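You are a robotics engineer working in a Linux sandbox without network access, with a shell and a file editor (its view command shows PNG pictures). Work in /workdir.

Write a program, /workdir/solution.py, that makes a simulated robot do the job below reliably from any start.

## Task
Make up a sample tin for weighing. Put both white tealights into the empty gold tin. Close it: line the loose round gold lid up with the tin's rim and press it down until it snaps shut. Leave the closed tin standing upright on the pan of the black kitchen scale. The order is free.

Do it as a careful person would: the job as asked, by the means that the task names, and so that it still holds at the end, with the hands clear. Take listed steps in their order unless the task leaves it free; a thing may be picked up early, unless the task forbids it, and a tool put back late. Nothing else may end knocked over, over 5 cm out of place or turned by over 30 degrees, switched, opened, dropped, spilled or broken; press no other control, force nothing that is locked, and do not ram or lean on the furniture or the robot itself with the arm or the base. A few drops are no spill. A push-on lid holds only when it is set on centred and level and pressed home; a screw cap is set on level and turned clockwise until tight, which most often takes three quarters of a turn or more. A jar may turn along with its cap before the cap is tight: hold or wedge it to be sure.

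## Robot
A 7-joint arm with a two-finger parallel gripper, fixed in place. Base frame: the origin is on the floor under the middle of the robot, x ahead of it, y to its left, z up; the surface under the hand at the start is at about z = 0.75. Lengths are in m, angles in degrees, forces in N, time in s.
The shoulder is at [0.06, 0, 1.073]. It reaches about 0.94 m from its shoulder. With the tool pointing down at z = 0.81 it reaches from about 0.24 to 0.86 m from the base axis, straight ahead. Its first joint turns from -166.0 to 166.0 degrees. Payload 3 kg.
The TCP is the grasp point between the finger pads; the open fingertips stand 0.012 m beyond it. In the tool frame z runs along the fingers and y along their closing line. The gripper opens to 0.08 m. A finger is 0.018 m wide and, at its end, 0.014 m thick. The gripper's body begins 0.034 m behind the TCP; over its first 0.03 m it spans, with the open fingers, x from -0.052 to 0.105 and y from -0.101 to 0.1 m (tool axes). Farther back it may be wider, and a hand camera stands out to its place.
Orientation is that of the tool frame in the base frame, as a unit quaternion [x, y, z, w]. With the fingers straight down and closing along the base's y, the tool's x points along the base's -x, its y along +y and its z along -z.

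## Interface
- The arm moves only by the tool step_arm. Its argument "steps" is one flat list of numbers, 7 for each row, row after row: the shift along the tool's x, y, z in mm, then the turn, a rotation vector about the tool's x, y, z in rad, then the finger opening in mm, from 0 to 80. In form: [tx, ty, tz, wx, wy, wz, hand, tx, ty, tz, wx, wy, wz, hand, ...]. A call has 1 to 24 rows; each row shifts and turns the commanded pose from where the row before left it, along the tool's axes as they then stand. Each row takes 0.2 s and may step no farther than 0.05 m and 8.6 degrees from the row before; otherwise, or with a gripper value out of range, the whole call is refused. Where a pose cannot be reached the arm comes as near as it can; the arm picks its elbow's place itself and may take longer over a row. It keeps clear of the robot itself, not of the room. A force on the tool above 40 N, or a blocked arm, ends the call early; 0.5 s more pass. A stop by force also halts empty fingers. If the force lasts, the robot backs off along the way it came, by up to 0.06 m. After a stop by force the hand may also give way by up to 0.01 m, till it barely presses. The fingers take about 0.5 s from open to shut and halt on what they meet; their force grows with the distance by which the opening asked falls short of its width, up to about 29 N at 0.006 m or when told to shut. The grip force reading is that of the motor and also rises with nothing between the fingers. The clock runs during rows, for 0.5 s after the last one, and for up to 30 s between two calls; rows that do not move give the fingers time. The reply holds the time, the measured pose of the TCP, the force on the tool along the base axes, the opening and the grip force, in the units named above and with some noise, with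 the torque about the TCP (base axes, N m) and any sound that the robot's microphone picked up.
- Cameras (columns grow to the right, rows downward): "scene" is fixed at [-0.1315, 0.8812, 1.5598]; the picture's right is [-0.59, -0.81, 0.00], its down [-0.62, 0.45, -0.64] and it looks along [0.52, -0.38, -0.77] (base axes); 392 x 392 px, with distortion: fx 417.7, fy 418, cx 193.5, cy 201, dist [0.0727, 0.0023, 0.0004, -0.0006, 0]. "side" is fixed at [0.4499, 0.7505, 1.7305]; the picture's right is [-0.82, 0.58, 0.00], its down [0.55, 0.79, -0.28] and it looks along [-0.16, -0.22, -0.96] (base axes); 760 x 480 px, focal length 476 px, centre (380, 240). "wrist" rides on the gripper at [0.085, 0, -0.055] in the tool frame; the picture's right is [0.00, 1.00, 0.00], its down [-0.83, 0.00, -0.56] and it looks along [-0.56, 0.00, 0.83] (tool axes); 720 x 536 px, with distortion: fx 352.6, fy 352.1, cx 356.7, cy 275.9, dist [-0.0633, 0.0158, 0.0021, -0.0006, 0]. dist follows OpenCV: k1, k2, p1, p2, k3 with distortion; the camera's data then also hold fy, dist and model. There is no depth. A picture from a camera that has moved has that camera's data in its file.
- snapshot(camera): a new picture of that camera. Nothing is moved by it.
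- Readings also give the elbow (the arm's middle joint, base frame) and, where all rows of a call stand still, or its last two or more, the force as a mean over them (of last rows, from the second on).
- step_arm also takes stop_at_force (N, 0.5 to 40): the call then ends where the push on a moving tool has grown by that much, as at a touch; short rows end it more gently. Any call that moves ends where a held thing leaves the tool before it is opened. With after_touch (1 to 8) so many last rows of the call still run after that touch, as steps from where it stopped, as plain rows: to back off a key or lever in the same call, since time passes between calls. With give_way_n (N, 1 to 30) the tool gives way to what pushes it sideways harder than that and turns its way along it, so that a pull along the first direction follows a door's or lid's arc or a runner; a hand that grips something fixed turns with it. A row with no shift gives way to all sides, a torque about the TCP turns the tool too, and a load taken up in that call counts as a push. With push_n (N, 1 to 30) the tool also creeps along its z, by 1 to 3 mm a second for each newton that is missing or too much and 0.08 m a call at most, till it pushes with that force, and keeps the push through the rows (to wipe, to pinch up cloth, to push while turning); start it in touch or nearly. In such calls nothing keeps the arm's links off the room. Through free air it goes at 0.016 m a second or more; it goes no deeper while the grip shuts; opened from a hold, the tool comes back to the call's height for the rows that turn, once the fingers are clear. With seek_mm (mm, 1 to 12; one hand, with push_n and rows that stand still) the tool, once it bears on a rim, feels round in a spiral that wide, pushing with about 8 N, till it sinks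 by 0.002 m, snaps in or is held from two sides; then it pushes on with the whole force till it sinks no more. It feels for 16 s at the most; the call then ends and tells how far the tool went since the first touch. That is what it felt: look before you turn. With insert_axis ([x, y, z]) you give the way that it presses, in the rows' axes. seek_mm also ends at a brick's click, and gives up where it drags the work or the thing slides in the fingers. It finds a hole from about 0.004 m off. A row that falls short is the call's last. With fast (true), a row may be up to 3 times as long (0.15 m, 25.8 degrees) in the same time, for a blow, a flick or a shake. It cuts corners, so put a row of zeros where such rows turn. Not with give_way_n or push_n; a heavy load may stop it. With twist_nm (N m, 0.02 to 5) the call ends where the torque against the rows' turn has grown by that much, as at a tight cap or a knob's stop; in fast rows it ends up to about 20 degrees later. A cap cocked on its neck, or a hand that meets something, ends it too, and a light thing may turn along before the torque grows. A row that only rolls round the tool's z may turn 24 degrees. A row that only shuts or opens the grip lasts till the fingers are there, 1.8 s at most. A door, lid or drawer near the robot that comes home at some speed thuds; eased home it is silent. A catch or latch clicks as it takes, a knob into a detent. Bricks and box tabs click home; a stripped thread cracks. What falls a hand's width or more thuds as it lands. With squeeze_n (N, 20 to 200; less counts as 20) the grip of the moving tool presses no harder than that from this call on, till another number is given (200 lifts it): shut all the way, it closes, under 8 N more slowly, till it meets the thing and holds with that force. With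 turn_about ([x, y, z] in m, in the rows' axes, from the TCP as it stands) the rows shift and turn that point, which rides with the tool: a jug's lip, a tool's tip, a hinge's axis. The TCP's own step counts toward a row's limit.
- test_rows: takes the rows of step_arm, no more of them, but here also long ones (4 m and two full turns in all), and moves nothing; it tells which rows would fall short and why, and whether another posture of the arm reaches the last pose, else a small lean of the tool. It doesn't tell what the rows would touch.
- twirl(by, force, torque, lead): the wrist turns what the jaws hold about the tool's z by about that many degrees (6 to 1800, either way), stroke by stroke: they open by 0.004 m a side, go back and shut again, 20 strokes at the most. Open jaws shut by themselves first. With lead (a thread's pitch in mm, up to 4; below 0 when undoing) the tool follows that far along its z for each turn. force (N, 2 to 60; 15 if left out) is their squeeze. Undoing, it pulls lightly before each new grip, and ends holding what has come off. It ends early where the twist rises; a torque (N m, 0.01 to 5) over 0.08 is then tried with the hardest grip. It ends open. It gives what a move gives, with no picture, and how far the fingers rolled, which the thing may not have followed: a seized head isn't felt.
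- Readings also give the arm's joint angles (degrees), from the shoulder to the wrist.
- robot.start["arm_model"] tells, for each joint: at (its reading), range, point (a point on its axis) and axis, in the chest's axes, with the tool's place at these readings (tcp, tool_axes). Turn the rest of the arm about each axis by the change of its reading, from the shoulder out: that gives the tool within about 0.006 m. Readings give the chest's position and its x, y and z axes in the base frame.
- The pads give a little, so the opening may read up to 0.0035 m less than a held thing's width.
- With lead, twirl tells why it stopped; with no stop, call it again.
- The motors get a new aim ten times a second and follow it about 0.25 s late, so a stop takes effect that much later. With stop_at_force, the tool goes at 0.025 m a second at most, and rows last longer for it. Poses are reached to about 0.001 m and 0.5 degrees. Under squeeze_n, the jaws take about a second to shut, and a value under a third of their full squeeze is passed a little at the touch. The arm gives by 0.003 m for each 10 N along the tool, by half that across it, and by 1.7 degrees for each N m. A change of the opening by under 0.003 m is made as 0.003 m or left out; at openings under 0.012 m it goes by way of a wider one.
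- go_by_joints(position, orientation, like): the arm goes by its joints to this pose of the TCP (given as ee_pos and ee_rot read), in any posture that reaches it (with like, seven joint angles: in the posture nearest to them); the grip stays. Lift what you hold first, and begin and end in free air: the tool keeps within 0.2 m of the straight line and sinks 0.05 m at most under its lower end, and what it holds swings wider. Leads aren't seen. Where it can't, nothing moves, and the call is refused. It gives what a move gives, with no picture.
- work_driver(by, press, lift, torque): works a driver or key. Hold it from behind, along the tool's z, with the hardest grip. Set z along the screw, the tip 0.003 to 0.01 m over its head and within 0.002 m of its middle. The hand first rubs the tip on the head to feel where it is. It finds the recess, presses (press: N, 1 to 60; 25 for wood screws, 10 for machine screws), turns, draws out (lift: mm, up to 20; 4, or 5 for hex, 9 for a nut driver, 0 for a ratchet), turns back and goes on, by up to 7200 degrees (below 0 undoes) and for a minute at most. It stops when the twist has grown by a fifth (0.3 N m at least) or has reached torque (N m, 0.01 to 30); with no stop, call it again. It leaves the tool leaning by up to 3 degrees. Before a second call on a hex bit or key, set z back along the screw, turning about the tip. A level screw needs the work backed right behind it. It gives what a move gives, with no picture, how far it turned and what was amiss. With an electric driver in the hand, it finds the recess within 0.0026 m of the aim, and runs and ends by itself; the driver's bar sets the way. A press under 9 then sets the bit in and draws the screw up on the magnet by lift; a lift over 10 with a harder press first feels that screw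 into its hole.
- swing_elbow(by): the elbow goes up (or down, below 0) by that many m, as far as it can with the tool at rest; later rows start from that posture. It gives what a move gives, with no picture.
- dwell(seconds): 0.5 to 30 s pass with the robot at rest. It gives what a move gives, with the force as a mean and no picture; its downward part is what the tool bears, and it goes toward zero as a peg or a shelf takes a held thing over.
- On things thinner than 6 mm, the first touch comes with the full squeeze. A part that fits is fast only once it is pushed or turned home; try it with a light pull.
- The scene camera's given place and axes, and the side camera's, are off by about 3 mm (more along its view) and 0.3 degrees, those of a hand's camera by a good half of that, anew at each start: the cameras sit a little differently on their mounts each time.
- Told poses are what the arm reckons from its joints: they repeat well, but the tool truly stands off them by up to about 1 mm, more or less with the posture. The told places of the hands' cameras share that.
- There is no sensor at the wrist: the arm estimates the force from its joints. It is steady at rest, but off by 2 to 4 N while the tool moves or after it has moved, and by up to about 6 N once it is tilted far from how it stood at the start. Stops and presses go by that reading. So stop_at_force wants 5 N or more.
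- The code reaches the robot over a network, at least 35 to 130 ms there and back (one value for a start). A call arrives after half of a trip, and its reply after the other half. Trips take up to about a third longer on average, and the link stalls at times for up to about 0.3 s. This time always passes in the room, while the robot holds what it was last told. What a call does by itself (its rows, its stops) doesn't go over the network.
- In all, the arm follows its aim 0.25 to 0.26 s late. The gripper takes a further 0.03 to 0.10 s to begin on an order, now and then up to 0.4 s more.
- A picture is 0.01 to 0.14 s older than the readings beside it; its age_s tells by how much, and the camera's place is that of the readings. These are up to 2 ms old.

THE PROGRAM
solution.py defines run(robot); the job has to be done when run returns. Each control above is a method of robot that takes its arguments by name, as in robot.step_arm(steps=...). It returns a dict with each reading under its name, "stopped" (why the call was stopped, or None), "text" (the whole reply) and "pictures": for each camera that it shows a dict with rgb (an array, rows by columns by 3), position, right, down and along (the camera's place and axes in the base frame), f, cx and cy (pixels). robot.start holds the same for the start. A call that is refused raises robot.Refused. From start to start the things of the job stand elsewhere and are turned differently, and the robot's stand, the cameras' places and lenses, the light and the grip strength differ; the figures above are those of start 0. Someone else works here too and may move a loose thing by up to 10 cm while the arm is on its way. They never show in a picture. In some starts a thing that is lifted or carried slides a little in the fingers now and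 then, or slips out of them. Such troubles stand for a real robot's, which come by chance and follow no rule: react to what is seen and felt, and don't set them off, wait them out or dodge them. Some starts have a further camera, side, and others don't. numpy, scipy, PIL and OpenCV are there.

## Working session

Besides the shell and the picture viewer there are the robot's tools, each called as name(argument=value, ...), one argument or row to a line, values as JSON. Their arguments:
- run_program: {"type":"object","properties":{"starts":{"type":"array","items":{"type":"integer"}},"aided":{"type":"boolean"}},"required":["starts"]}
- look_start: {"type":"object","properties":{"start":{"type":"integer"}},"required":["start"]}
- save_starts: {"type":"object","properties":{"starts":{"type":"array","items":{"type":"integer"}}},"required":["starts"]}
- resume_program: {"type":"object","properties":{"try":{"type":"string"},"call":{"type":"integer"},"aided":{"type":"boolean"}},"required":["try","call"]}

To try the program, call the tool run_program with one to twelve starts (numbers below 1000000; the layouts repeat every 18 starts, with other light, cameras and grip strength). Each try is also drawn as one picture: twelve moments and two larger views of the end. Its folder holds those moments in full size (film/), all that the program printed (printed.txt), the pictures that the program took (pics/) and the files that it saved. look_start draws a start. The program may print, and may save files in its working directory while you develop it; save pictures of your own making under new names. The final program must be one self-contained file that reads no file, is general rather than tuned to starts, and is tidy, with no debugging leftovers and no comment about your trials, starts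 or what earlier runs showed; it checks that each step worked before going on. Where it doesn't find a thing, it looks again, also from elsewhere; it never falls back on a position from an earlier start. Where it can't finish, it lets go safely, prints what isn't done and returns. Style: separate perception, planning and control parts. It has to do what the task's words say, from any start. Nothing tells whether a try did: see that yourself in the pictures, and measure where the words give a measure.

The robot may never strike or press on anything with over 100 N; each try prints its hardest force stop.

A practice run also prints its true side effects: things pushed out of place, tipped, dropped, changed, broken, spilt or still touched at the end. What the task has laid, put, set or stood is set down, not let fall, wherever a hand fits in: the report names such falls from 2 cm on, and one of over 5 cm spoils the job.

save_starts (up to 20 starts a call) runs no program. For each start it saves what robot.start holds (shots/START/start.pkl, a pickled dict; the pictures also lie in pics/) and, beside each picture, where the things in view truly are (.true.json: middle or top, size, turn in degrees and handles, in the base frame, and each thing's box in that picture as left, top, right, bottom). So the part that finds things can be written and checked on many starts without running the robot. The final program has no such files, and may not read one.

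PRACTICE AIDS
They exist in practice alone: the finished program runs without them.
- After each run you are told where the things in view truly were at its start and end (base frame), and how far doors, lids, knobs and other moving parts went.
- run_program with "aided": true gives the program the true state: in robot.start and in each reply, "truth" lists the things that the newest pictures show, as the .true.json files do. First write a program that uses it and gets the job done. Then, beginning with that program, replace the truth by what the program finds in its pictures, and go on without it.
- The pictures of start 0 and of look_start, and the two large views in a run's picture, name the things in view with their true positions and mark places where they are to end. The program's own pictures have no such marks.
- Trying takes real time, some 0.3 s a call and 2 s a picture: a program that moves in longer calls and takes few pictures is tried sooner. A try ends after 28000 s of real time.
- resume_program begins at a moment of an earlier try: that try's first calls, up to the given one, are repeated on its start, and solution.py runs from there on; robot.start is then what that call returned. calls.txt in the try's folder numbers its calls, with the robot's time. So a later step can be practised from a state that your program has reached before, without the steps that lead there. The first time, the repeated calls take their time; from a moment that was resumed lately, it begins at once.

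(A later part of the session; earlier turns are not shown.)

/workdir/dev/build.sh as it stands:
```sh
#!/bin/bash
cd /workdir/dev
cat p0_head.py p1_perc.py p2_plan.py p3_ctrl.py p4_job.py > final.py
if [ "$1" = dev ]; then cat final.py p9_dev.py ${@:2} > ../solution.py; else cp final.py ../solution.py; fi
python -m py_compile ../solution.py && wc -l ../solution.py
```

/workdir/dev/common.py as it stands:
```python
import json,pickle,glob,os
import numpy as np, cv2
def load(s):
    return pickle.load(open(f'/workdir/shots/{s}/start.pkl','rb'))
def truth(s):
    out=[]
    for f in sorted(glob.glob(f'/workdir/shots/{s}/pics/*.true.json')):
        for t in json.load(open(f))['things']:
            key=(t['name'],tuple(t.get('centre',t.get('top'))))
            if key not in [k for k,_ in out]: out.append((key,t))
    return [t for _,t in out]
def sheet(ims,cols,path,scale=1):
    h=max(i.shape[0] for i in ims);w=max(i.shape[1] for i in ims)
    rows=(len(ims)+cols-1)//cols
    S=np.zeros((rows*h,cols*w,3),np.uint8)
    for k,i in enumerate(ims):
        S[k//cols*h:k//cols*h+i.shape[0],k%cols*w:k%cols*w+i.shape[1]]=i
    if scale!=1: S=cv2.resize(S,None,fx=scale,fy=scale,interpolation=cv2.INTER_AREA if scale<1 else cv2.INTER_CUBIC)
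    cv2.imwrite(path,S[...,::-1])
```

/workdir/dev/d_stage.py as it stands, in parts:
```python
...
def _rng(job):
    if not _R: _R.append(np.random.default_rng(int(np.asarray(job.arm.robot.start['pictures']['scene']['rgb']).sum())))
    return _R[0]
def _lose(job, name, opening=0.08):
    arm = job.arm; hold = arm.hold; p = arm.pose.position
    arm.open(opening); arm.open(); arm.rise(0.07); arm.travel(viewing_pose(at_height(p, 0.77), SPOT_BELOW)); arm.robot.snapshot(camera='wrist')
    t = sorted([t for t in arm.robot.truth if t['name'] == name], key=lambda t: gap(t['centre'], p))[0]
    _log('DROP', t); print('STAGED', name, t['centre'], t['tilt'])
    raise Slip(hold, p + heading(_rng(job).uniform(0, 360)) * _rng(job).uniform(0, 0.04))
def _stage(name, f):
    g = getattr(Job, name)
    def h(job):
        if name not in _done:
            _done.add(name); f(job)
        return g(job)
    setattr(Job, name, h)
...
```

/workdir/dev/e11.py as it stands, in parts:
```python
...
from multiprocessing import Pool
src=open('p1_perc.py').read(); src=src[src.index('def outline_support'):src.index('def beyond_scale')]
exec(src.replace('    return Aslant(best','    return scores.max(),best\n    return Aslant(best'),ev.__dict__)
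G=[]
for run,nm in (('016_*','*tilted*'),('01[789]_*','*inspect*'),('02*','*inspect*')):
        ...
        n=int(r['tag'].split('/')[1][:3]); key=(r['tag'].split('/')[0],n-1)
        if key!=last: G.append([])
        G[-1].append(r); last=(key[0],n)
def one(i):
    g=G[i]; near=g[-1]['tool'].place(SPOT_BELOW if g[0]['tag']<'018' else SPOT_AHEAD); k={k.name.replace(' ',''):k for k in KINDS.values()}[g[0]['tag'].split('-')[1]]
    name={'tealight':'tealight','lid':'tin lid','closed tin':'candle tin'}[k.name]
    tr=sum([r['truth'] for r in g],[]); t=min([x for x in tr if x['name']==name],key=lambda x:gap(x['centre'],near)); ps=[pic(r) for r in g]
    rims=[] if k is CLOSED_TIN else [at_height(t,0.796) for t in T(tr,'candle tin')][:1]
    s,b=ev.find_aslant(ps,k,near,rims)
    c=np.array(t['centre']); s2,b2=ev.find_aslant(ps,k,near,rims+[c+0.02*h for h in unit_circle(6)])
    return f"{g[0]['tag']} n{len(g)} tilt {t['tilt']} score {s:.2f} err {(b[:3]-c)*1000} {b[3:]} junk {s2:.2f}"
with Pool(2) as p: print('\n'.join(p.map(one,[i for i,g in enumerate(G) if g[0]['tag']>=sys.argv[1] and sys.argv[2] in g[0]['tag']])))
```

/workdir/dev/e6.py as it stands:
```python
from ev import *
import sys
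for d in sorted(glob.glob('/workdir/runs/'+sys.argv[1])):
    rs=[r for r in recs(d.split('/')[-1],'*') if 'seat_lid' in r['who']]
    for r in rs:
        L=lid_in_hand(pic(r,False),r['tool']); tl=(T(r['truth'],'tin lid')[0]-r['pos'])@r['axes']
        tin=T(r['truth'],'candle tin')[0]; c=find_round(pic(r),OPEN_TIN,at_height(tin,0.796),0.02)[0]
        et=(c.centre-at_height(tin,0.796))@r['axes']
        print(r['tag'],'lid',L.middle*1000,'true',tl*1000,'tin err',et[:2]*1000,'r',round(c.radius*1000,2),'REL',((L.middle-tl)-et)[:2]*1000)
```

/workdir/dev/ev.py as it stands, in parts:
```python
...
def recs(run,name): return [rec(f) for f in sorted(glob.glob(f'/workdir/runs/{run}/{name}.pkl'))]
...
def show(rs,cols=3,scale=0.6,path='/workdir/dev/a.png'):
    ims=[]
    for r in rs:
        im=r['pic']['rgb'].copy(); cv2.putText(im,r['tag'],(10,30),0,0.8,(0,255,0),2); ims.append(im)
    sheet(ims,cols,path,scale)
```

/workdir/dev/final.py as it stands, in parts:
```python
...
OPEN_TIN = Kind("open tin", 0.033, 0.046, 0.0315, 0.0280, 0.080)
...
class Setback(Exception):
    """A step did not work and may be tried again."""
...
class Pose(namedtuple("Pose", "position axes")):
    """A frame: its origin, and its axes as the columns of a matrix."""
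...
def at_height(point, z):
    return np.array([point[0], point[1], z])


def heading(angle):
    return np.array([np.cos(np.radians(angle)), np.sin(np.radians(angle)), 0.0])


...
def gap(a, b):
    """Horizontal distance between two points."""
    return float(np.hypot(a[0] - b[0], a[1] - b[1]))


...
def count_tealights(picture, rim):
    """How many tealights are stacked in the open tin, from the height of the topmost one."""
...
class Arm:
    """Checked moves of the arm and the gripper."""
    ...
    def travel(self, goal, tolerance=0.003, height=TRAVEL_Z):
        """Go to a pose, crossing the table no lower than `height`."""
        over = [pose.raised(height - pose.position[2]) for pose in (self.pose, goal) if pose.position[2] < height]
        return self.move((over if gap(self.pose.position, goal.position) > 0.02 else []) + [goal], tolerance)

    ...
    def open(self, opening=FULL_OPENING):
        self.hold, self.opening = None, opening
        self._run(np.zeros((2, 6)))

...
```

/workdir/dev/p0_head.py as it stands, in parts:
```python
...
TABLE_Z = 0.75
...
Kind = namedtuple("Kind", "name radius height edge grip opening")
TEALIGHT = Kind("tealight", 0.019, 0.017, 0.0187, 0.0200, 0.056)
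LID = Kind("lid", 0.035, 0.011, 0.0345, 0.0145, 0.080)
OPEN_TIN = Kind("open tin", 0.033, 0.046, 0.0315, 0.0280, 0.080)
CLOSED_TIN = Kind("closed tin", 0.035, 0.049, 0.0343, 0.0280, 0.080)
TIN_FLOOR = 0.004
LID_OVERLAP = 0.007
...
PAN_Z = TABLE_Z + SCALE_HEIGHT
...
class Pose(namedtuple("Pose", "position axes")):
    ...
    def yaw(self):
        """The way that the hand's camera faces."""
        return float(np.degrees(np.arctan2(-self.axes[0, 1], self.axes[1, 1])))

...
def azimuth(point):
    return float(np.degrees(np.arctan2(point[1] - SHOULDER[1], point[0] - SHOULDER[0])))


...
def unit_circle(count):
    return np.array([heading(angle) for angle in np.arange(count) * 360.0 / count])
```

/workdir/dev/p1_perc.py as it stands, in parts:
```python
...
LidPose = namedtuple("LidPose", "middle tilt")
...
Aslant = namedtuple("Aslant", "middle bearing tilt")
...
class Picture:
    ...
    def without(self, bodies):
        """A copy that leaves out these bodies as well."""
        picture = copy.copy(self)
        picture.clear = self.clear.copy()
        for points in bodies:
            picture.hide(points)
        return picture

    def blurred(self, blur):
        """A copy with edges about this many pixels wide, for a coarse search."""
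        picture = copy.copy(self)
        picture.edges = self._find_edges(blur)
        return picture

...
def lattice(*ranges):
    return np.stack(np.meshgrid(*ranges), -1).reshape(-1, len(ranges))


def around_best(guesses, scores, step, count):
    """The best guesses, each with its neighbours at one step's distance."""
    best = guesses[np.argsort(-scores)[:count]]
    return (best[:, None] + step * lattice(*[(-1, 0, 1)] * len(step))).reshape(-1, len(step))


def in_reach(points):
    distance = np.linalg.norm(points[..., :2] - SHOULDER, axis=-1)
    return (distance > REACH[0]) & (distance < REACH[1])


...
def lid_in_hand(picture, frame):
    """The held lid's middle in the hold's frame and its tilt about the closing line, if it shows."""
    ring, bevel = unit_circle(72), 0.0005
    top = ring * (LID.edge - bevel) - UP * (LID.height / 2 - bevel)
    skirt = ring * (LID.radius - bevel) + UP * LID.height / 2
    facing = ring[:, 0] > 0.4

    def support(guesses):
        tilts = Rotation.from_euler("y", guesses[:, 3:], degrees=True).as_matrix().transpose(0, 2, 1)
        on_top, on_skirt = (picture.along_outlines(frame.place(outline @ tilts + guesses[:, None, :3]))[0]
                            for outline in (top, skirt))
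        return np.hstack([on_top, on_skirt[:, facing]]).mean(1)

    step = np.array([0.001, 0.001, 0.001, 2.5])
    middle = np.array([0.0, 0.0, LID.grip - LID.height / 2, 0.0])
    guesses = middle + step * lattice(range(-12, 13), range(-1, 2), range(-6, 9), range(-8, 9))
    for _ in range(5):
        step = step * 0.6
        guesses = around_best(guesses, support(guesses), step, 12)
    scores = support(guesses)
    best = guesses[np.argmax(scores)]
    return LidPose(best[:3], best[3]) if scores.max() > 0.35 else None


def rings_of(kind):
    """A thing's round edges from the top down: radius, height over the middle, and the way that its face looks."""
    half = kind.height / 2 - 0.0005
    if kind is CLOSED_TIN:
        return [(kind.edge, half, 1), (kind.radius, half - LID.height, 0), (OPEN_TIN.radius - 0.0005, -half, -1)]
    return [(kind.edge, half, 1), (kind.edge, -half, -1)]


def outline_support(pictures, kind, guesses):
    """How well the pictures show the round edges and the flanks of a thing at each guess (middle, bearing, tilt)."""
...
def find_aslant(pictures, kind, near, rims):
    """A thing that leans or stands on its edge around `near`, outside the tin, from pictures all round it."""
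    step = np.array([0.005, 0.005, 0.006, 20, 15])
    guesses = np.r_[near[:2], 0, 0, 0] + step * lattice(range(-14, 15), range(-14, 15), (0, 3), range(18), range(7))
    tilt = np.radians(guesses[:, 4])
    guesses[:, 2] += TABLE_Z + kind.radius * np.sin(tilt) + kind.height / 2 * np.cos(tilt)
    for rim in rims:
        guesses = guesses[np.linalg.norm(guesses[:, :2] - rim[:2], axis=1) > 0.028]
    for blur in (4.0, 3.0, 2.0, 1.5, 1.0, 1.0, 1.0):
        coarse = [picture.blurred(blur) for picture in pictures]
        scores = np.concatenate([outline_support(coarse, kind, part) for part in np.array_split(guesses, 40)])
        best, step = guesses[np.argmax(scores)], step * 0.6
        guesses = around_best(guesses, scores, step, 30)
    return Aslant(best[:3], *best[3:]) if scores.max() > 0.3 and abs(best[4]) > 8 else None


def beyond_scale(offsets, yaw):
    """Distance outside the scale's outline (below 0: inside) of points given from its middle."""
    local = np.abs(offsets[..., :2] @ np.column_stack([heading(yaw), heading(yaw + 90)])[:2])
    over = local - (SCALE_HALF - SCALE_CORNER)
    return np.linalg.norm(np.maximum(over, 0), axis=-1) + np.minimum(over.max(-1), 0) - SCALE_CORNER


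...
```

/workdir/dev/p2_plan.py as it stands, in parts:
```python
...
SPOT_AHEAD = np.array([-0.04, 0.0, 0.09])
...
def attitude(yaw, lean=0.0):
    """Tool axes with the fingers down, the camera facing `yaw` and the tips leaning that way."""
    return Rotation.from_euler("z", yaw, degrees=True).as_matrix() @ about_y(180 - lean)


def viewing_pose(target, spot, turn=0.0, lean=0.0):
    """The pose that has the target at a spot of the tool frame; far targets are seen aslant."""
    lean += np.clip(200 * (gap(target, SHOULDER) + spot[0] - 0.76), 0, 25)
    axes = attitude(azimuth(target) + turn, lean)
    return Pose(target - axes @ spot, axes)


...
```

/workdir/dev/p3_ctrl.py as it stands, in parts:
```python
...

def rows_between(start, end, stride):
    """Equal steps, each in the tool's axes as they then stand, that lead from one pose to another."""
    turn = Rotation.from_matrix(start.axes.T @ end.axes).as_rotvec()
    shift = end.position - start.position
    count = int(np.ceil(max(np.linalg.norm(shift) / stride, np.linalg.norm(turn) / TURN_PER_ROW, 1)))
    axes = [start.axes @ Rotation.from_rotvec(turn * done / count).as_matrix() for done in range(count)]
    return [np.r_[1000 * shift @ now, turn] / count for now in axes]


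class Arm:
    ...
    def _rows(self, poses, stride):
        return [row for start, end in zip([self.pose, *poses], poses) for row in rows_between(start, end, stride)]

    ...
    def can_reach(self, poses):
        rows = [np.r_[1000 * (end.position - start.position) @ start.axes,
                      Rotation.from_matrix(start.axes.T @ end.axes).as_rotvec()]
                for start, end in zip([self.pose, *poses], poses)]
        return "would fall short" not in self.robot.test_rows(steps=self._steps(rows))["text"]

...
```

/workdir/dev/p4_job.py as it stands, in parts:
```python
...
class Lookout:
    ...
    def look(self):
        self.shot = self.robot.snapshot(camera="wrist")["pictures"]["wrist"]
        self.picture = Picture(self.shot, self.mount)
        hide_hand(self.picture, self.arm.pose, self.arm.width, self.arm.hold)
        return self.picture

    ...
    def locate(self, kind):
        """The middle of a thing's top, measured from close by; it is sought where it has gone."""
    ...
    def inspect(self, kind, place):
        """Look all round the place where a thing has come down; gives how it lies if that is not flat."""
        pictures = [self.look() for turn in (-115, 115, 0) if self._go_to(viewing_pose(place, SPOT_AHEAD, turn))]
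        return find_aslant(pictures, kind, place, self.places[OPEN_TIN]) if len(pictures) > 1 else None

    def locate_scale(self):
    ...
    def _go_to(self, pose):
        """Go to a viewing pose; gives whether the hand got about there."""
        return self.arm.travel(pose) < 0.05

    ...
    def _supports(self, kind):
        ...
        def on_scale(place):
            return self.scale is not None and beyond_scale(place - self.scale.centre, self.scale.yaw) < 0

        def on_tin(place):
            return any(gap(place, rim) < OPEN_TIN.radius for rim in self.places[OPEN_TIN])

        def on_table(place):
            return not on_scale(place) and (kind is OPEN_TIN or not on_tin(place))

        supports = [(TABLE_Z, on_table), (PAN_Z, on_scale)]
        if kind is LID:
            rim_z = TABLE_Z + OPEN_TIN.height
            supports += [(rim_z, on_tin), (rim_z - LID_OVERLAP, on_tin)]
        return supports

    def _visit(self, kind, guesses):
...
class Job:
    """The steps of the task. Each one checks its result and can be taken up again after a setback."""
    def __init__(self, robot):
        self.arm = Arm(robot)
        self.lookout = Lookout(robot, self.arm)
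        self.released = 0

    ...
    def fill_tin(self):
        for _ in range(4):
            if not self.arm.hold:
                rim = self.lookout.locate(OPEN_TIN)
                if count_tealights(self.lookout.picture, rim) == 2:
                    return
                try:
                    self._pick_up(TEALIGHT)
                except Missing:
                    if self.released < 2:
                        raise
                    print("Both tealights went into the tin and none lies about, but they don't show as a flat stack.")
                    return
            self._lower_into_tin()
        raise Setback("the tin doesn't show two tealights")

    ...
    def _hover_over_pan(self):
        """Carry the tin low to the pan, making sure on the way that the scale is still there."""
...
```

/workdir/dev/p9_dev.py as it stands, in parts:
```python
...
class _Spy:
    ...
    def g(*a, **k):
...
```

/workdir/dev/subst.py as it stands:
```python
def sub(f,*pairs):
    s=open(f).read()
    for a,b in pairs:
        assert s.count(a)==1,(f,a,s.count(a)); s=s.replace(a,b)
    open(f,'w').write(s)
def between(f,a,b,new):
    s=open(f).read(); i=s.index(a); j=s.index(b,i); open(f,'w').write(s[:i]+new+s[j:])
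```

```bash
cd /workdir/dev && python - <<'E'
from subst import *
sub('p4_job.py',('''                if count_tealights(self.lookout.picture, rim) == 2:
                    return
''','''                count = count_tealights(self.lookout.picture, rim)
                if count == 2:
                    return
                self.put_in = max(self.put_in, count)
'''))
s=open('p4_job.py').read().replace('self.released','self.put_in'); open('p4_job.py','w').write(s)
import re,glob,numpy as np
D={}
for f in glob.glob('/workdir/runs/0[12]*/log.txt'):
    for l in open(f):
        m=re.match(r'\s+find_round (.*?) \[Circle\(centre=.*?radius=\((.*?)\), quality=\((.*?)\), seen=\((.*?)\)',l)
        if m and float(m[4])>0.9: D.setdefault(m[1],[]).append([float(m[2])*1000,float(m[3])])
for k,v in D.items(): v=np.array(v); print(k,len(v),np.percentile(v[:,0],[0,1,5,50,95,99,100]).round(2),np.percentile(v[:,1],[0,1,5,50]).round(2))
E
cat > d_stage2.py <<'E'
def _lid2(job):
    arm = job.arm; rim = job.lookout.locate(OPEN_TIN)
    p = at_height(rim, 0.818) + heading(_rng(job).uniform(0, 360)) * _rng(job).uniform(0.0, 0.028)
    arm.travel(Pose(p, arm.pose.axes)); print('offset', round(gap(p, rim), 4)); _lose(job, 'tin lid')
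_stage('_seat_lid', _lid2)
_press = Arm.press; _P = [0]
def press(arm, force):
    _P[0] += 1
    if _P[0] > 2: _press(arm, force)
Arm.press = press
_sop = Job._stand_on_pan
def _sop2(job):
    if int(np.asarray(job.arm.robot.start['pictures']['scene']['rgb']).sum()) % 3 == 0:
        job._hover_over_pan(); raise Setback('staged')
    _sop(job)
Job._stand_on_pan = _sop2
E
sed '/^def _tl/,$d' d_stage.py > d_stage0.py; ./build.sh dev d_stage0.py d_stage2.py
```

```text
open tin 555 [30.66 30.75 30.98 31.5  32.16 32.77 33.14] [0.83 0.88 0.92 0.99]
tealight 347 [17.99 18.01 18.08 18.38 19.05 19.17 19.61] [0.71 0.82 0.87 0.94]
lid 157 [33.54 33.56 33.99 34.42 34.77 35.62 35.77] [0.73 0.73 0.8  0.94]
closed tin 156 [33.25 33.35 33.65 34.02 34.93 35.16 35.44] [0.72 0.74 0.82 0.94]
1243 ../solution.py
```

run_program(
  starts=[60,61,62,63,64,65],
  aided=true,
)

```text
start 60: the program ran to its end; ended at 286 s after 215 calls; force stops 0; side effects: none; picture: runs/021_start60/film.png
truly, at the start (base frame, m): tealight middle [0.27, 0.47, 0.758], turned 0.0 degrees; candle tin middle [0.13, 0.5, 0.773], turned 0.0 degrees; tealight middle [0.03, 0.62, 0.758], turned 0.0 degrees; kitchen scale pan top [0.25, 0.738, 0.768], turned 0.0 degrees; kitchen scale tare button middle [0.305, 0.634, 0.769], slid to -0.0 (shut 0.0, open 0.002)
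truly, at the end (base frame, m): tealight middle [0.135, 0.487, 0.779], turned -79.0 degrees; candle tin middle [0.133, 0.488, 0.773], turned 1.0 degrees; tealight middle [0.135, 0.489, 0.762], turned -40.0 degrees; kitchen scale pan top [0.25, 0.738, 0.768], turned 0.0 degrees; tin lid middle [0.133, 0.488, 0.794], turned 169.0 degrees; kitchen scale tare button middle [0.305, 0.634, 0.769], slid to -0.0 (shut 0.0, open 0.002); kitchen scale middle [0.25, 0.72, 0.759], turned 0.0 degrees; wooden wick holder middle [-0.155, 0.69, 0.751], turned 95.0 degrees; stirring stick middle [0.103, 0.86, 0.829], turned 0.0 degrees; stirrer pot middle [0.08, 0.86, 0.79], turned 0.0 degrees; wooden wick holder middle [-0.185, 0.69, 0.751], turned 88.0 degrees; short candle wick middle [-0.245, 0.68, 0.756], turned 96.0 degrees; fragrance bottle cap middle [-0.026, 0.899, 0.805], turned 14.0 degrees; fragrance bottle middle [-0.026, 0.899, 0.779], turned 14.0 degrees; short candle wick middle [-0.27, 0.68, 0.756], turned 93.0 degrees
truly, parts that move: kitchen scale tare button slides from 0 (shut) to 2 (open) mm: -0 at the start, -0 to -0 on the way, -0 at the end; melter power switch turns from 0 (shut) to 90 (open) degrees: 90 at the start, 90 to 90 on the way, 90 at the end; dial turns from 0 (shut) to 355 (open) degrees: 0 at the start, 0 to 0 on the way, 0 at the end
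Trying again: the fingers missed the tealight.
offset 0.0211
STAGED tin lid [0.12, 0.463, 0.782] 55
Trying again: the lid slipped out of the fingers.
Trying again: no lid is to be seen.
Trying again: staged.
Trying again: staged.
Trying again: staged.
Trying again: staged.
Trying again: staged.
Trying again: staged.
Trying again: staged.
Trying again: staged.
Stopped, because staged. Not done: standing the tin on the scale.

start 61: the program ran to its end; ended at 435 s after 293 calls; force stops 0; side effects: none; picture: runs/021_start61/film.png
truly, at the start (base frame, m): tealight middle [0.32, 0.52, 0.758], turned 0.0 degrees; candle tin middle [0.18, 0.55, 0.773], turned 0.0 degrees; tealight middle [0.08, 0.67, 0.758], turned 0.0 degrees; kitchen scale pan top [0.3, 0.788, 0.768], turned 0.0 degrees; tin lid middle [0.05, 0.55, 0.755], turned 0.0 degrees; short candle wick middle [-0.195, 0.73, 0.756], turned 96.0 degrees; short candle wick middle [-0.22, 0.73, 0.756], turned 93.0 degrees; short candle wick middle [-0.246, 0.73, 0.756], turned 90.0 degrees; wooden wick holder middle [-0.135, 0.74, 0.751], turned 88.0 degrees; wooden wick holder middle [-0.105, 0.74, 0.751], turned 95.0 degrees
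truly, at the end (base frame, m): tealight middle [0.145, 0.538, 0.779], turned -51.0 degrees; candle tin middle [0.145, 0.534, 0.773], turned -4.0 degrees; tealight middle [0.142, 0.539, 0.762], turned 12.0 degrees; kitchen scale pan top [0.3, 0.788, 0.768], turned 0.0 degrees; tin lid middle [0.24, 0.474, 0.755], turned 2.0 degrees; kitchen scale tare button middle [0.355, 0.684, 0.769], slid to -0.0 (shut 0.0, open 0.002); kitchen scale middle [0.3, 0.77, 0.759], turned 0.0 degrees; wooden wick holder middle [-0.105, 0.74, 0.751], turned 95.0 degrees; stirring stick middle [0.153, 0.91, 0.829], turned 0.0 degrees
truly, parts that move: kitchen scale tare button slides from 0 (shut) to 2 (open) mm: -0 at the start, -0 to -0 on the way, -0 at the end
offset 0.0272
STAGED tin lid [0.243, 0.48, 0.755] 180
Trying again: the lid slipped out of the fingers.
Trying again: the lid did not snap on.
Trying again: the lid did not snap on.
Trying again: the lid did not snap on.
Trying again: the lid did not snap on.
Trying again: the lid did not snap on.
Trying again: the lid did not snap on.
Trying again: the lid did not snap on.
Stopped, because the lid did not snap on. Not done: closing the tin; standing the tin on the scale.

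start 62: the program ran to its end; ended at 186 s after 133 calls; force stops 0; side effects: none; picture: runs/021_start62/film.png
truly, at the start (base frame, m): tealight middle [0.37, 0.42, 0.758], turned 0.0 degrees; candle tin middle [0.23, 0.45, 0.773], turned 0.0 degrees; tealight middle [0.13, 0.57, 0.758], turned 0.0 degrees; kitchen scale pan top [0.35, 0.688, 0.768], turned 0.0 degrees; tin lid middle [0.1, 0.45, 0.755], turned 0.0 degrees; wooden wick holder middle [-0.055, 0.64, 0.751], turned 95.0 degrees; wooden wick holder middle [-0.085, 0.64, 0.751], turned 88.0 degrees; short candle wick middle [-0.145, 0.63, 0.756], turned 96.0 degrees
truly, at the end (base frame, m): tealight middle [0.349, 0.69, 0.797], turned -65.0 degrees; candle tin middle [0.349, 0.691, 0.791], turned -6.0 degrees; tealight middle [0.353, 0.686, 0.78], turned 11.0 degrees; kitchen scale pan top [0.35, 0.688, 0.768], turned 0.0 degrees; tin lid middle [0.349, 0.691, 0.812], turned 75.0 degrees; kitchen scale middle [0.35, 0.67, 0.759], turned 0.0 degrees; kitchen scale tare button middle [0.405, 0.584, 0.769], slid to -0.0 (shut 0.0, open 0.002); stirring stick middle [0.203, 0.81, 0.829], turned 0.0 degrees; stirrer pot middle [0.18, 0.81, 0.79], turned 0.0 degrees; wax pellet tub middle [0.28, 0.93, 0.803], turned 0.0 degrees; fragrance bottle cap middle [0.074, 0.849, 0.805], turned 14.0 degrees; fragrance bottle middle [0.074, 0.849, 0.779], turned 14.0 degrees; dial middle [0.45, 0.95, 0.798], turned to 0.0 degrees (shut 0.0, open 355.0); kitchen timer middle [0.45, 0.95, 0.767], turned 0.0 degrees; melter power switch middle [0.674, 0.757, 0.81], turned to 90.0 degrees (shut 0.0, open 90.0); fragrance bottle cap middle [0.012, 0.831, 0.805], turned 2.0 degrees
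truly, parts that move: kitchen scale tare button slides from 0 (shut) to 2 (open) mm: -0 at the start, -0 to -0 on the way, -0 at the end; dial turns from 0 (shut) to 355 (open) degrees: 0 at the start, 0 to 0 on the way, 0 at the end; melter power switch turns from 0 (shut) to 90 (open) degrees: 90 at the start, 90 to 90 on the way, 90 at the end
offset 0.0181
STAGED tin lid [0.257, 0.423, 0.782] 56
Trying again: the lid slipped out of the fingers.
Done: the closed tin stands on the scale with both tealights in it.

start 63: the program ran to its end; ended at 137 s after 119 calls; force stops 0; side effects: none; picture: runs/021_start63/film.png
truly, at the start (base frame, m): tealight middle [0.488, 0.177, 0.758], turned -45.0 degrees; candle tin middle [0.41, 0.297, 0.773], turned -45.0 degrees; tealight middle [0.424, 0.453, 0.758], turned -45.0 degrees; kitchen scale pan top [0.663, 0.38, 0.768], turned -45.0 degrees; tin lid middle [0.318, 0.389, 0.755], turned -45.0 degrees; wooden wick holder middle [0.343, 0.633, 0.751], turned 50.0 degrees
truly, at the end (base frame, m): tealight middle [0.411, 0.301, 0.779], turned -87.0 degrees; candle tin middle [0.41, 0.297, 0.773], turned -45.0 degrees; tealight middle [0.411, 0.299, 0.762], turned -85.0 degrees; kitchen scale pan top [0.663, 0.38, 0.768], turned -45.0 degrees; tin lid middle [0.415, 0.294, 0.799], turned 45.0 degrees; kitchen scale tare button middle [0.629, 0.268, 0.769], slid to -0.0 (shut 0.0, open 0.002); kitchen scale middle [0.651, 0.368, 0.759], turned -45.0 degrees; stirring stick middle [0.645, 0.571, 0.829], turned -45.0 degrees; wooden wick holder middle [0.343, 0.633, 0.751], turned 50.0 degrees; stirrer pot middle [0.629, 0.587, 0.79], turned -45.0 degrees; wooden wick holder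 middle [0.322, 0.654, 0.751], turned 43.0 degrees; short candle wick middle [0.272, 0.689, 0.756], turned 51.0 degrees; fragrance bottle cap middle [0.582, 0.689, 0.805], turned -31.0 degrees; fragrance bottle middle [0.582, 0.689, 0.779], turned -31.0 degrees; fragrance bottle cap middle [0.525, 0.721, 0.805], turned -43.0 degrees
truly, parts that move: kitchen scale tare button slides from 0 (shut) to 2 (open) mm: -0 at the start, -0 to -0 on the way, -0 at the end
offset 0.0026
STAGED tin lid [0.415, 0.294, 0.799] 12
Trying again: the lid slipped out of the fingers.
Trying again: the lid is no longer where it was.
Trying again: the lid is no longer where it was.
Trying again: the lid is no longer where it was.
Trying again: the lid is no longer where it was.
Trying again: the lid is no longer where it was.
Trying again: the lid is no longer where it was.
Trying again: the lid is no longer where it was.
Stopped, because the lid is no longer where it was. Not done: closing the tin; standing the tin on the scale.

start 64: the program ran to its end; ended at 148 s after 121 calls; force stops 0; side effects: none; picture: runs/021_start64/film.png
truly, at the start (base frame, m): tealight middle [0.37, 0.52, 0.758], turned 0.0 degrees; candle tin middle [0.23, 0.55, 0.773], turned 0.0 degrees; tealight middle [0.13, 0.67, 0.758], turned 0.0 degrees; kitchen scale pan top [0.35, 0.788, 0.768], turned 0.0 degrees; tin lid middle [0.1, 0.55, 0.755], turned 0.0 degrees
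truly, at the end (base frame, m): tealight middle [0.349, 0.789, 0.797], turned 9.0 degrees; candle tin middle [0.35, 0.789, 0.791], turned -4.0 degrees; tealight middle [0.346, 0.79, 0.78], turned 60.0 degrees; kitchen scale pan top [0.35, 0.788, 0.768], turned 0.0 degrees; tin lid middle [0.35, 0.789, 0.812], turned -7.0 degrees; kitchen scale middle [0.35, 0.77, 0.759], turned 0.0 degrees; kitchen scale tare button middle [0.405, 0.684, 0.769], slid to -0.0 (shut 0.0, open 0.002); stirring stick middle [0.203, 0.91, 0.829], turned 0.0 degrees; stirrer pot middle [0.18, 0.91, 0.79], turned 0.0 degrees; wax pellet tub middle [0.28, 1.03, 0.803], turned 0.0 degrees; fragrance bottle cap middle [0.074, 0.949, 0.805], turned 14.0 degrees; dial middle [0.45, 1.05, 0.798], turned to 0.0 degrees (shut 0.0, open 355.0); fragrance bottle middle [0.074, 0.949, 0.779], turned 14.0 degrees; melter power switch middle [0.674, 0.857, 0.81], turned to 90.0 degrees (shut 0.0, open 90.0); kitchen timer middle [0.45, 1.05, 0.767], turned 0.0 degrees; fragrance bottle cap middle [0.012, 0.931, 0.805], turned 2.0 degrees
truly, parts that move: kitchen scale tare button slides from 0 (shut) to 2 (open) mm: -0 at the start, -0 to -0 on the way, -0 at the end; melter power switch turns from 0 (shut) to 90 (open) degrees: 90 at the start, 90 to 90 on the way, 90 at the end; dial turns from 0 (shut) to 355 (open) degrees: 0 at the start, 0 to 0 on the way, 0 at the end
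Trying again: the lid slipped out of the fingers.
Done: the closed tin stands on the scale with both tealights in it.

start 65: the program ran to its end; ended at 266 s after 201 calls; force stops 0; side effects: none; picture: runs/021_start65/film.png
truly, at the start (base frame, m): tealight middle [0.523, 0.212, 0.758], turned -45.0 degrees; candle tin middle [0.445, 0.333, 0.773], turned -45.0 degrees; tealight middle [0.459, 0.488, 0.758], turned -45.0 degrees; kitchen scale pan top [0.698, 0.416, 0.768], turned -45.0 degrees; tin lid middle [0.353, 0.424, 0.755], turned -45.0 degrees; kitchen scale tare button middle [0.664, 0.304, 0.769], slid to -0.0 (shut 0.0, open 0.002)
truly, at the end (base frame, m): tealight middle [0.443, 0.331, 0.779], turned -88.0 degrees; candle tin middle [0.445, 0.333, 0.773], turned -45.0 degrees; tealight middle [0.446, 0.333, 0.762], turned -60.0 degrees; kitchen scale pan top [0.698, 0.416, 0.768], turned -45.0 degrees; tin lid middle [0.452, 0.346, 0.798], turned 29.0 degrees; kitchen scale tare button middle [0.664, 0.304, 0.769], slid to -0.0 (shut 0.0, open 0.002); kitchen scale middle [0.686, 0.403, 0.759], turned -45.0 degrees; stirring stick middle [0.68, 0.607, 0.829], turned -45.0 degrees; stirrer pot middle [0.664, 0.623, 0.79], turned -45.0 degrees; wooden wick holder middle [0.378, 0.668, 0.751], turned 50.0 degrees; wooden wick holder middle [0.357, 0.69, 0.751], turned 43.0 degrees; fragrance bottle cap middle [0.617, 0.725, 0.805], turned -31.0 degrees; short candle wick middle [0.307, 0.724, 0.756], turned 51.0 degrees; fragrance bottle middle [0.617, 0.725, 0.779], turned -31.0 degrees; fragrance bottle cap middle [0.56, 0.756, 0.805], turned -43.0 degrees; fragrance bottle middle [0.56, 0.756, 0.779],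 turned -43.0 degrees
truly, parts that move: kitchen scale tare button slides from 0 (shut) to 2 (open) mm: -0 at the start, -0 to -0 on the way, -0 at the end
Trying again: the tealight is no longer where it was.
offset 0.0118
STAGED tin lid [0.452, 0.346, 0.798] 16
Trying again: the lid slipped out of the fingers.
Trying again: no lid is to be seen.
Trying again: no lid is to be seen.
Stopped, because no lid is to be seen. Not done: closing the tin; standing the tin on the scale.
```

```bash
cd /workdir/dev && grep -B2 "held thing left" ../runs/*/log.txt | grep -v "PIC\|find_\|^--" | cut -c9-190; grep -h "find_aslant\|has_risen" ../runs/021_*/log.txt | cut -c1-120;  cat > v5.py <<'E'
from ev import *
show(recs('021_start60','*inspect*')[:3]+recs('021_start63','*inspect*')[:3]+recs('021_start65','*inspect*')[:3]+recs('021_start64','*inspect*')[:3],6,0.42)
E
python v5.py
```

```text
012_start12/log.txt-47.2 feel/pick_up/fill_tin [0.2688, 0.4196, 0.77] [-0.2, 0.4, 0.2] 0.0558   
012_start12/log.txt-49.0 grip/pick_up/fill_tin [0.2685, 0.4198, 0.7699] [-0.8, 0.0, -0.1] 0.0367   
012_start12/log.txt:50.2 move/travel/visit [0.2686, 0.4193, 0.8422] [-0.4, 0.0, -0.4] 0.0 stopped in row 4: the held thing left the tool; the commanded pose is now the measured one  
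012_start12/log.txt:68.6 move/travel/line_up [0.1315, 0.4482, 0.8314] [-0.8, -0.8, -1.0] 0.0 stopped in row 3: the held thing left the tool; the commanded pose is now the measured on
018_start46/log.txt-108.0 feel/reach_down/pick_up [0.3746, 0.523, 0.7698] [0.3, -0.8, -0.1] 0.0556   
018_start46/log.txt-109.6 grip/pick_up/fill_tin [0.3746, 0.523, 0.7706] [0.2, -1.2, 0.2] 0.0367   
018_start46/log.txt:110.8 move/travel/go_to [0.3599, 0.5262, 0.8308] [-0.2, -0.8, -1.4] 0.0 stopped in row 4: the held thing left the tool; the commanded pose is now the measured one
019_start53/log.txt-163.6 feel/reach_down/recover [0.3125, 0.5481, 0.786] [0.7, -1.1, 2.3] 0.08   
019_start53/log.txt-164.8 grip/recover [0.3124, 0.5482, 0.786] [1.0, -0.9, 1.7] 0.0706   
019_start53/log.txt:166.3 move/travel/put_back [0.2973, 0.5483, 0.8505] [0.5, 1.1, 1.2] 0.0 stopped in row 4: the held thing left the tool; the commanded pose is now the measured one
021_start64/log.txt-68.6 feel/reach_down/pick_up [0.0997, 0.5509, 0.7646] [-0.5, 1.2, 1.3] 0.0799   
021_start64/log.txt-70.2 grip/pick_up/close_tin [0.1002, 0.5507, 0.7645] [-1.2, 0.7, 2.2] 0.0703   
021_start64/log.txt:71.8 move/travel/go_to [0.1125, 0.5574, 0.8319] [0.0, 0.8, 0.2] 0.0 stopped in row 5: the held thing left the tool; the commanded pose is now the measured one  
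    find_aslant lid None
    find_aslant lid Aslant(middle=([0.1201, 0.4638, 0.7824]), bearing=(253.59488), tilt=(54.815999999999995))
    tin_has_risen False
    find_aslant lid None
    find_aslant lid Aslant(middle=([0.2561, 0.4227, 0.7818]), bearing=(314.45888), tilt=(56.4))
    tin_has_risen False
    find_aslant lid None
    find_aslant lid None
    tin_has_risen False
    find_aslant lid None
    find_aslant lid None
    find_aslant lid None
```

View /workdir/dev/a.png

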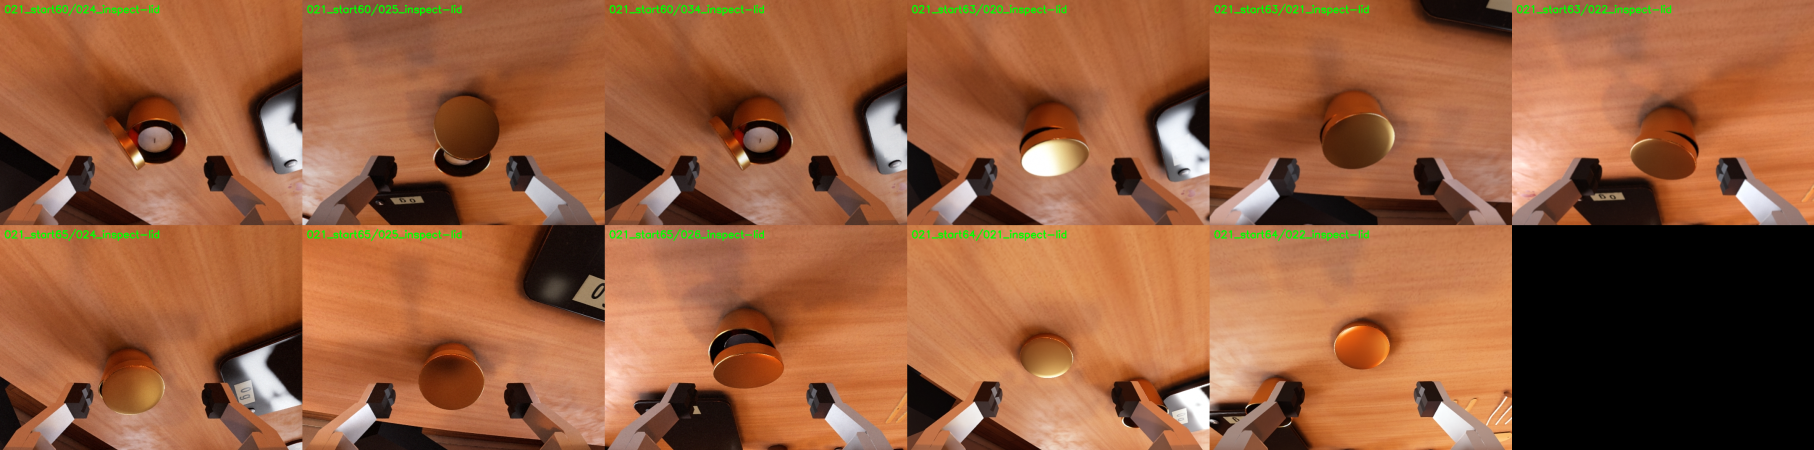

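```bash
cd /workdir/dev && python - <<'E'
from subst import *
sub('p1_perc.py',
('''        guesses = guesses[np.linalg.norm(guesses[:, :2] - rim[:2], axis=1) > 0.028]
''','''        guesses[np.linalg.norm(guesses[:, :2] - rim[:2], axis=1) < 0.028, 2] = rim[2] + 0.003
'''),
('"""A thing that leans or stands on its edge around `near`, outside the tin, from pictures all round it."""','"""A thing lying anyhow around `near`, or on the tin\'s rim, from pictures all round it."""'),
(' if scores.max() > 0.3 and abs(best[4]) > 8 else None',' if scores.max() > 0.3 else None'))
sub('p3_ctrl.py',
('''def rows_between(''','''def legs(start, poses):
    """Pairs of poses along a way; a long turn is split, so that it goes the way that the wrist can."""
    way = [start]
    for end in poses:
        twists = [(pose.yaw() - azimuth(pose.position) + 180) % 360 - 180 for pose in (way[-1], end)]
        if np.ptp(twists) > 130:
            middle = (way[-1].position + end.position) / 2
            way.append(Pose(middle, attitude(azimuth(middle) + np.mean(twists))))
        way.append(end)
    return zip(way, way[1:])


def rows_between('''),
('''for start, end in zip([self.pose, *poses], poses) for row''','''for start, end in legs(self.pose, poses) for row'''),
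('''for start, end in zip([self.pose, *poses], poses)]''','''for start, end in legs(self.pose, poses)]'''))
sub('p4_job.py',
('''gives how it lies if that is not flat."""
        pictures = [self.look() for turn in (-115, 115, 0) if self._go_to(viewing_pose(place, SPOT_AHEAD, turn))]
        return find_aslant(pictures, kind, place, self.places[OPEN_TIN]) if len(pictures) > 1 else None
''','''gives how it lies, unless flat on the table or pan."""
        pictures = [self.look() for turn in (-115, 0, 115) if self._go_to(viewing_pose(place, SPOT_AHEAD, turn))]
        thing = find_aslant(pictures, kind, place, self.places[OPEN_TIN]) if len(pictures) > 1 else None
        flat = thing and abs(thing.tilt) < 8 and thing.middle[2] < PAN_Z + kind.height
        return None if flat else thing
'''),
('''        def on_tin(place):
            return any(gap(place, rim) < OPEN_TIN.radius for rim in self.places[OPEN_TIN])

        def on_table(place):
            return not on_scale(place) and (kind is OPEN_TIN or not on_tin(place))

        supports = [(TABLE_Z, on_table), (PAN_Z, on_scale)]
        if kind is LID:
            rim_z = TABLE_Z + OPEN_TIN.height
            supports += [(rim_z, on_tin), (rim_z - LID_OVERLAP, on_tin)]
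        return supports
''','''        def on_table(place):
            rims = [] if kind is OPEN_TIN else self.places[OPEN_TIN]
            return not on_scale(place) and all(gap(place, rim) > OPEN_TIN.radius for rim in rims)

        return [(TABLE_Z, on_table), (PAN_Z, on_scale)]
'''))
sub('p0_head.py',('0.017, 0.0187,','0.017, 0.0186,'),('0.049, 0.0343,','0.049, 0.0342,'))
sub('e11.py',("ev.find_aslant(ps,k,near,rims+[c+0.02*h for h in unit_circle(6)])","ev.find_aslant([p.without([c+(k.radius+0.002)*unit_circle(16)]) for p in ps],k,near if not rims else rims[0],rims)"),("junk {s2:.2f}","junk {s2:.2f} {b2[2]:.3f} {b2[4]:.0f}"))
E
./build.sh dev; time OMP_NUM_THREADS=1 python e11.py 019 -
```

```text
1217 ../solution.py
019_start49/008_inspect-tealight n3 tilt 90 score 0.43 err [-1.07 -0.81  0.11] [244.32  87.92] junk 0.20 0.762 43
019_start49/026_inspect-lid n3 tilt 57 score 0.42 err [ 0.52 -0.43  1.06] [163.15  56.4 ] junk 0.21 0.791 -1
019_start49/035_inspect-closedtin n3 tilt 87 score 0.48 err [-2.12  0.41  0.03] [170.59  85.38] junk 0.36 0.784 86
019_start50/008_inspect-tealight n3 tilt 90 score 0.43 err [-0.5 -1.1  0. ] [180.91  88.94] junk 0.23 0.772 91
019_start50/026_inspect-lid n2 tilt 57 score 0.42 err [ 0.65 -1.08  0.48] [128.72  56.76] junk 0.26 0.784 58
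019_start50/034_inspect-closedtin n2 tilt 25 score 0.38 err [ 0.02 -1.21  2.27] [264.18  25.76] junk 0.27 0.785 24
019_start51/008_inspect-tealight n3 tilt 90 score 0.26 err [-5.62 40.88 26.92] [253.49  25.23] junk 0.26 0.796 26
019_start51/026_inspect-lid n3 tilt 58 score 0.44 err [0.77 0.7  0.14] [297.41  58.06] junk 0.31 0.783 59
019_start51/035_inspect-closedtin n3 tilt 87 score 0.46 err [-1.93  1.2  -0.94] [159.38  85.84] junk 0.38 0.783 87
019_start52/010_inspect-tealight n3 tilt 90 score 0.40 err [-1.26  0.18  0.78] [333.84  89.08] junk 0.23 0.799 27
019_start52/027_inspect-lid n3 tilt 59 score 0.39 err [-1.27  0.96  0.92] [-11.07  58.76] junk 0.24 0.796 8
019_start52/036_inspect-closedtin n2 tilt 87 score 0.45 err [-2.35 -1.6   0.14] [263.7  85.9] junk 0.43 0.784 86
019_start53/008_inspect-tealight n3 tilt 90 score 0.44 err [-1.8   0.62 -0.47] [180.    89.53] junk 0.25 0.795 24
019_start53/025_inspect-lid n6 tilt 56 score 0.25 err [ 0.38  7.48 -1.59] [ 9.56 52.83] junk 0.24 0.791 4
019_start53/037_inspect-closedtin n2 tilt 23 score 0.44 err [-1.4   0.93  1.57] [260.76  24.  ] junk 0.27 0.785 25
021_start60/024_inspect-lid n2 tilt 55 score 0.25 err [ 50.09  24.58 -33.06] [ 81.18 -12.24] junk 0.27 0.794 6
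021_start60/034_inspect-lid n2 tilt 55 score 0.26 err [ 49.67  25.16 -32.26] [272.32  13.23] junk 0.27 0.794 7
021_start61/020_inspect-lid n3 tilt 180 score 0.47 err [-1.49  0.35  0.5 ] [144.08  -2.  ] junk 0.22 0.796 6
021_start62/020_inspect-lid n3 tilt 56 score 0.42 err [-0.97 -0.47 -0.32] [314.46  56.16] junk 0.27 0.792 4
021_start63/020_inspect-lid n3 tilt 12 score 0.45 err [0.75 0.38 0.47] [330.44  12.06] junk 0.22 0.799 12
021_start64/021_inspect-lid n2 tilt 0 score 0.53 err [-0.    0.81  0.5 ] [187.68   1.48] junk 0.17 0.802 37
021_start65/024_inspect-lid n3 tilt 16 score 0.38 err [ 0.19 -0.63 -0.44] [61.41 15.  ] junk 0.20 0.797 10
021_start65/042_inspect-lid n3 tilt 16 score 0.39 err [ 0.   -0.51 -0.63] [58.6 15. ] junk 0.19 0.797 11
021_start65/060_inspect-lid n3 tilt 16 score 0.39 err [-0.57 -0.52 -0.75] [67.21 15.  ] junk 0.21 0.798 11
real	3m47.401s
user	6m58.519s
sys	0m2.661s
```

```bash
cd /workdir/dev && python - <<'E'
from subst import *
between('p1_perc.py','def around_best','def in_reach','''def climb(guesses, step, score):
    """Each guess moved to its best neighbour one step away, with the scores there; the best come first."""
    around = guesses[:, None] + step * lattice(*[(-1, 0, 1)] * len(step))
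    scores = score(around.reshape(-1, len(step))).reshape(len(guesses), -1)
    order = np.argsort(-scores.max(1))
    return around[order, scores.argmax(1)[order]], scores.max(1)[order]


''')
between('p1_perc.py','    for _ in range(5):\n        step = step * 0.6','def rings_of','''    guesses = guesses[np.argsort(-support(guesses))[:12]]
    for shrink in 0.65 ** np.arange(1, 7):
        guesses, scores = climb(guesses, step * shrink, support)
    return LidPose(guesses[0, :3], guesses[0, 3]) if scores[0] > 0.35 else None


''')
between('p1_perc.py','    for blur in (4.0, 3.0','def beyond_scale','''
    def support(blur):
        views = [picture.blurred(blur) for picture in pictures]
        return lambda poses: np.hstack([outline_support(views, kind, part) for part in np.array_split(poses, 40)])

    guesses = guesses[np.argsort(-support(4.0)(guesses))]
    for blur, count in ((3.0, 500), (2.0, 100), (1.5, 30), (1.0, 10), (1.0, 10), (1.0, 10)):
        step = step * 0.6
        guesses, scores = climb(guesses[:count], step, support(blur))
    return Aslant(guesses[0, :3], *guesses[0, 3:]) if scores[0] > 0.3 else None


''')
sub('e11.py',("'    return Aslant(best','    return scores.max(),best\\n    return Aslant(best'","'    return Aslant(g','    return scores[0],guesses[0]\\n    return Aslant(g'"),
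("if key!=last: G","if key!=last or len(G[-1])==3: G"),
("s2,b2=ev.find_aslant([p.without([c+(k.radius+0.002)*unit_circle(16)]) for p in ps],k,near if not rims else rims[0],rims)","pass"),(" junk {s2:.2f} {b2[2]:.3f} {b2[4]:.0f}",""),("{(b[:3]-c)*1000} {b[3:]}","{np.linalg.norm(b[:3]-c)*1000:.1f} {b[4]:.0f}"),("{g[0]['tag']} n","{g[0]['tag'].replace('_inspect','').replace('_start','/')} n"))
E
./build.sh dev; time OMP_NUM_THREADS=1 python e11.py 018 -; python e6.py '020_*' | cut -c1-150
```

```text
1221 ../solution.py
018/44/008-tealight n3 tilt 90 score 0.43 err 1.4 91
018/45/008-tealight n3 tilt 90 score 0.39 err 0.7 91
018/46/008-tealight n3 tilt 90 score 0.46 err 1.1 88
018/46/019-tealight n3 tilt 180 score 0.45 err 1.1 -0
018/46/032-lid n3 tilt 52 score 0.40 err 1.5 52
018/46/041-closedtin n2 tilt 22 score 0.40 err 2.7 23
018/48/008-tealight n3 tilt 90 score 0.44 err 1.4 90
019/49/008-tealight n3 tilt 90 score 0.43 err 1.4 88
019/49/026-lid n3 tilt 57 score 0.42 err 1.1 57
019/49/035-closedtin n3 tilt 87 score 0.48 err 2.0 86
019/50/008-tealight n3 tilt 90 score 0.43 err 1.2 89
019/50/026-lid n2 tilt 57 score 0.41 err 1.3 57
019/50/034-closedtin n2 tilt 25 score 0.38 err 3.1 26
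019/51/008-tealight n3 tilt 90 score 0.41 err 1.2 91
019/51/026-lid n3 tilt 58 score 0.44 err 0.9 58
019/51/035-closedtin n3 tilt 87 score 0.46 err 2.4 86
019/52/010-tealight n3 tilt 90 score 0.40 err 1.4 89
019/52/027-lid n3 tilt 59 score 0.40 err 1.8 58
019/52/036-closedtin n2 tilt 87 score 0.45 err 2.7 86
019/53/008-tealight n3 tilt 90 score 0.44 err 1.9 90
019/53/025-lid n3 tilt 56 score 0.47 err 1.8 55
019/53/028-lid n3 tilt 54 score 0.49 err 2.1 54
019/53/037-closedtin n2 tilt 23 score 0.44 err 2.1 24
021/60/024-lid n2 tilt 55 score 0.37 err 1.2 54
021/60/034-lid n2 tilt 55 score 0.37 err 1.0 55
021/61/020-lid n3 tilt 180 score 0.46 err 1.6 -1
021/62/020-lid n3 tilt 56 score 0.42 err 1.1 57
021/63/020-lid n3 tilt 12 score 0.45 err 0.9 12
021/64/021-lid n2 tilt 0 score 0.52 err 0.9 3
021/65/024-lid n3 tilt 16 score 0.38 err 0.8 15
021/65/042-lid n3 tilt 16 score 0.38 err 1.1 15
021/65/060-lid n3 tilt 16 score 0.40 err 0.7 15
020_start54/023_visit-opentin lid [0.15 0.12 8.24] true [-1.29  0.19  8.7 ] tin err [ 1.01 -0.32] r 31.67 REL [0.43 0.25]
020_start54/024_visit-opentin lid [ 0.09 -0.45  7.91] true [-1.2   0.68  9.01] tin err [ 0.15 -1.08] r 31.57 REL [ 1.13 -0.05]
020_start55/021_visit-opentin lid [-1.01  0.65  7.54] true [-1.21  0.21  8.11] tin err [-0.07  0.68] r 31.39 REL [ 0.28 -0.23]
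020_start55/022_visit-opentin lid [-0.53  0.7   7.45] true [-1.39 -0.31  9.  ] tin err [0.02 0.66] r 31.45 REL [0.85 0.35]
020_start55/023_visit-opentin lid [-0.55  0.9   7.97] true [-1.17  0.28  8.71] tin err [0.7  0.89] r 31.27 REL [-0.08 -0.27]
020_start56/021_visit-opentin lid [0.1  0.79 7.77] true [0.45 0.01 8.4 ] tin err [-1.47  1.21] r 31.79 REL [ 1.11 -0.44]
020_start56/022_visit-opentin lid [0.16 0.9  8.09] true [-0.35 -1.03  9.2 ] tin err [-0.22  1.52] r 31.37 REL [0.74 0.42]
020_start56/023_visit-opentin lid [-0.21  0.65  7.08] true [-0.34 -0.87  8.11] tin err [-1.01  2.59] r 32.15 REL [ 1.14 -1.07]
020_start57/025_visit-opentin lid [-0.29 -1.21  8.71] true [-0.58 -0.45  8.5 ] tin err [ 0.32 -0.84] r 31.26 REL [-0.03  0.08]
020_start57/026_visit-opentin lid [-1.06 -1.    8.27] true [-1.06  0.45  8.6 ] tin err [-0.55 -0.9 ] r 31.23 REL [ 0.55 -0.55]
020_start57/027_visit-opentin lid [-1.79 -0.92  9.  ] true [-0.7   0.39  9.11] tin err [-2.16 -0.81] r 31.89 REL [ 1.07 -0.51]
real	3m10.895s
user	6m8.170s
sys	0m1.988s
Traceback (most recent call last):
  File "/workdir/dev/e6.py", line 7, in <module>
    tin=T(r['truth'],'candle tin')[0]; c=find_round(pic(r),OPEN_TIN,at_height(tin,0.796),0.02)[0]
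                                         ~~~~~~~~~~~~~~~~~~~~~~~~~~~~~~~~~~~~~~~~~~~~~~~~~~~~~^^^
IndexError: list index out of range
```

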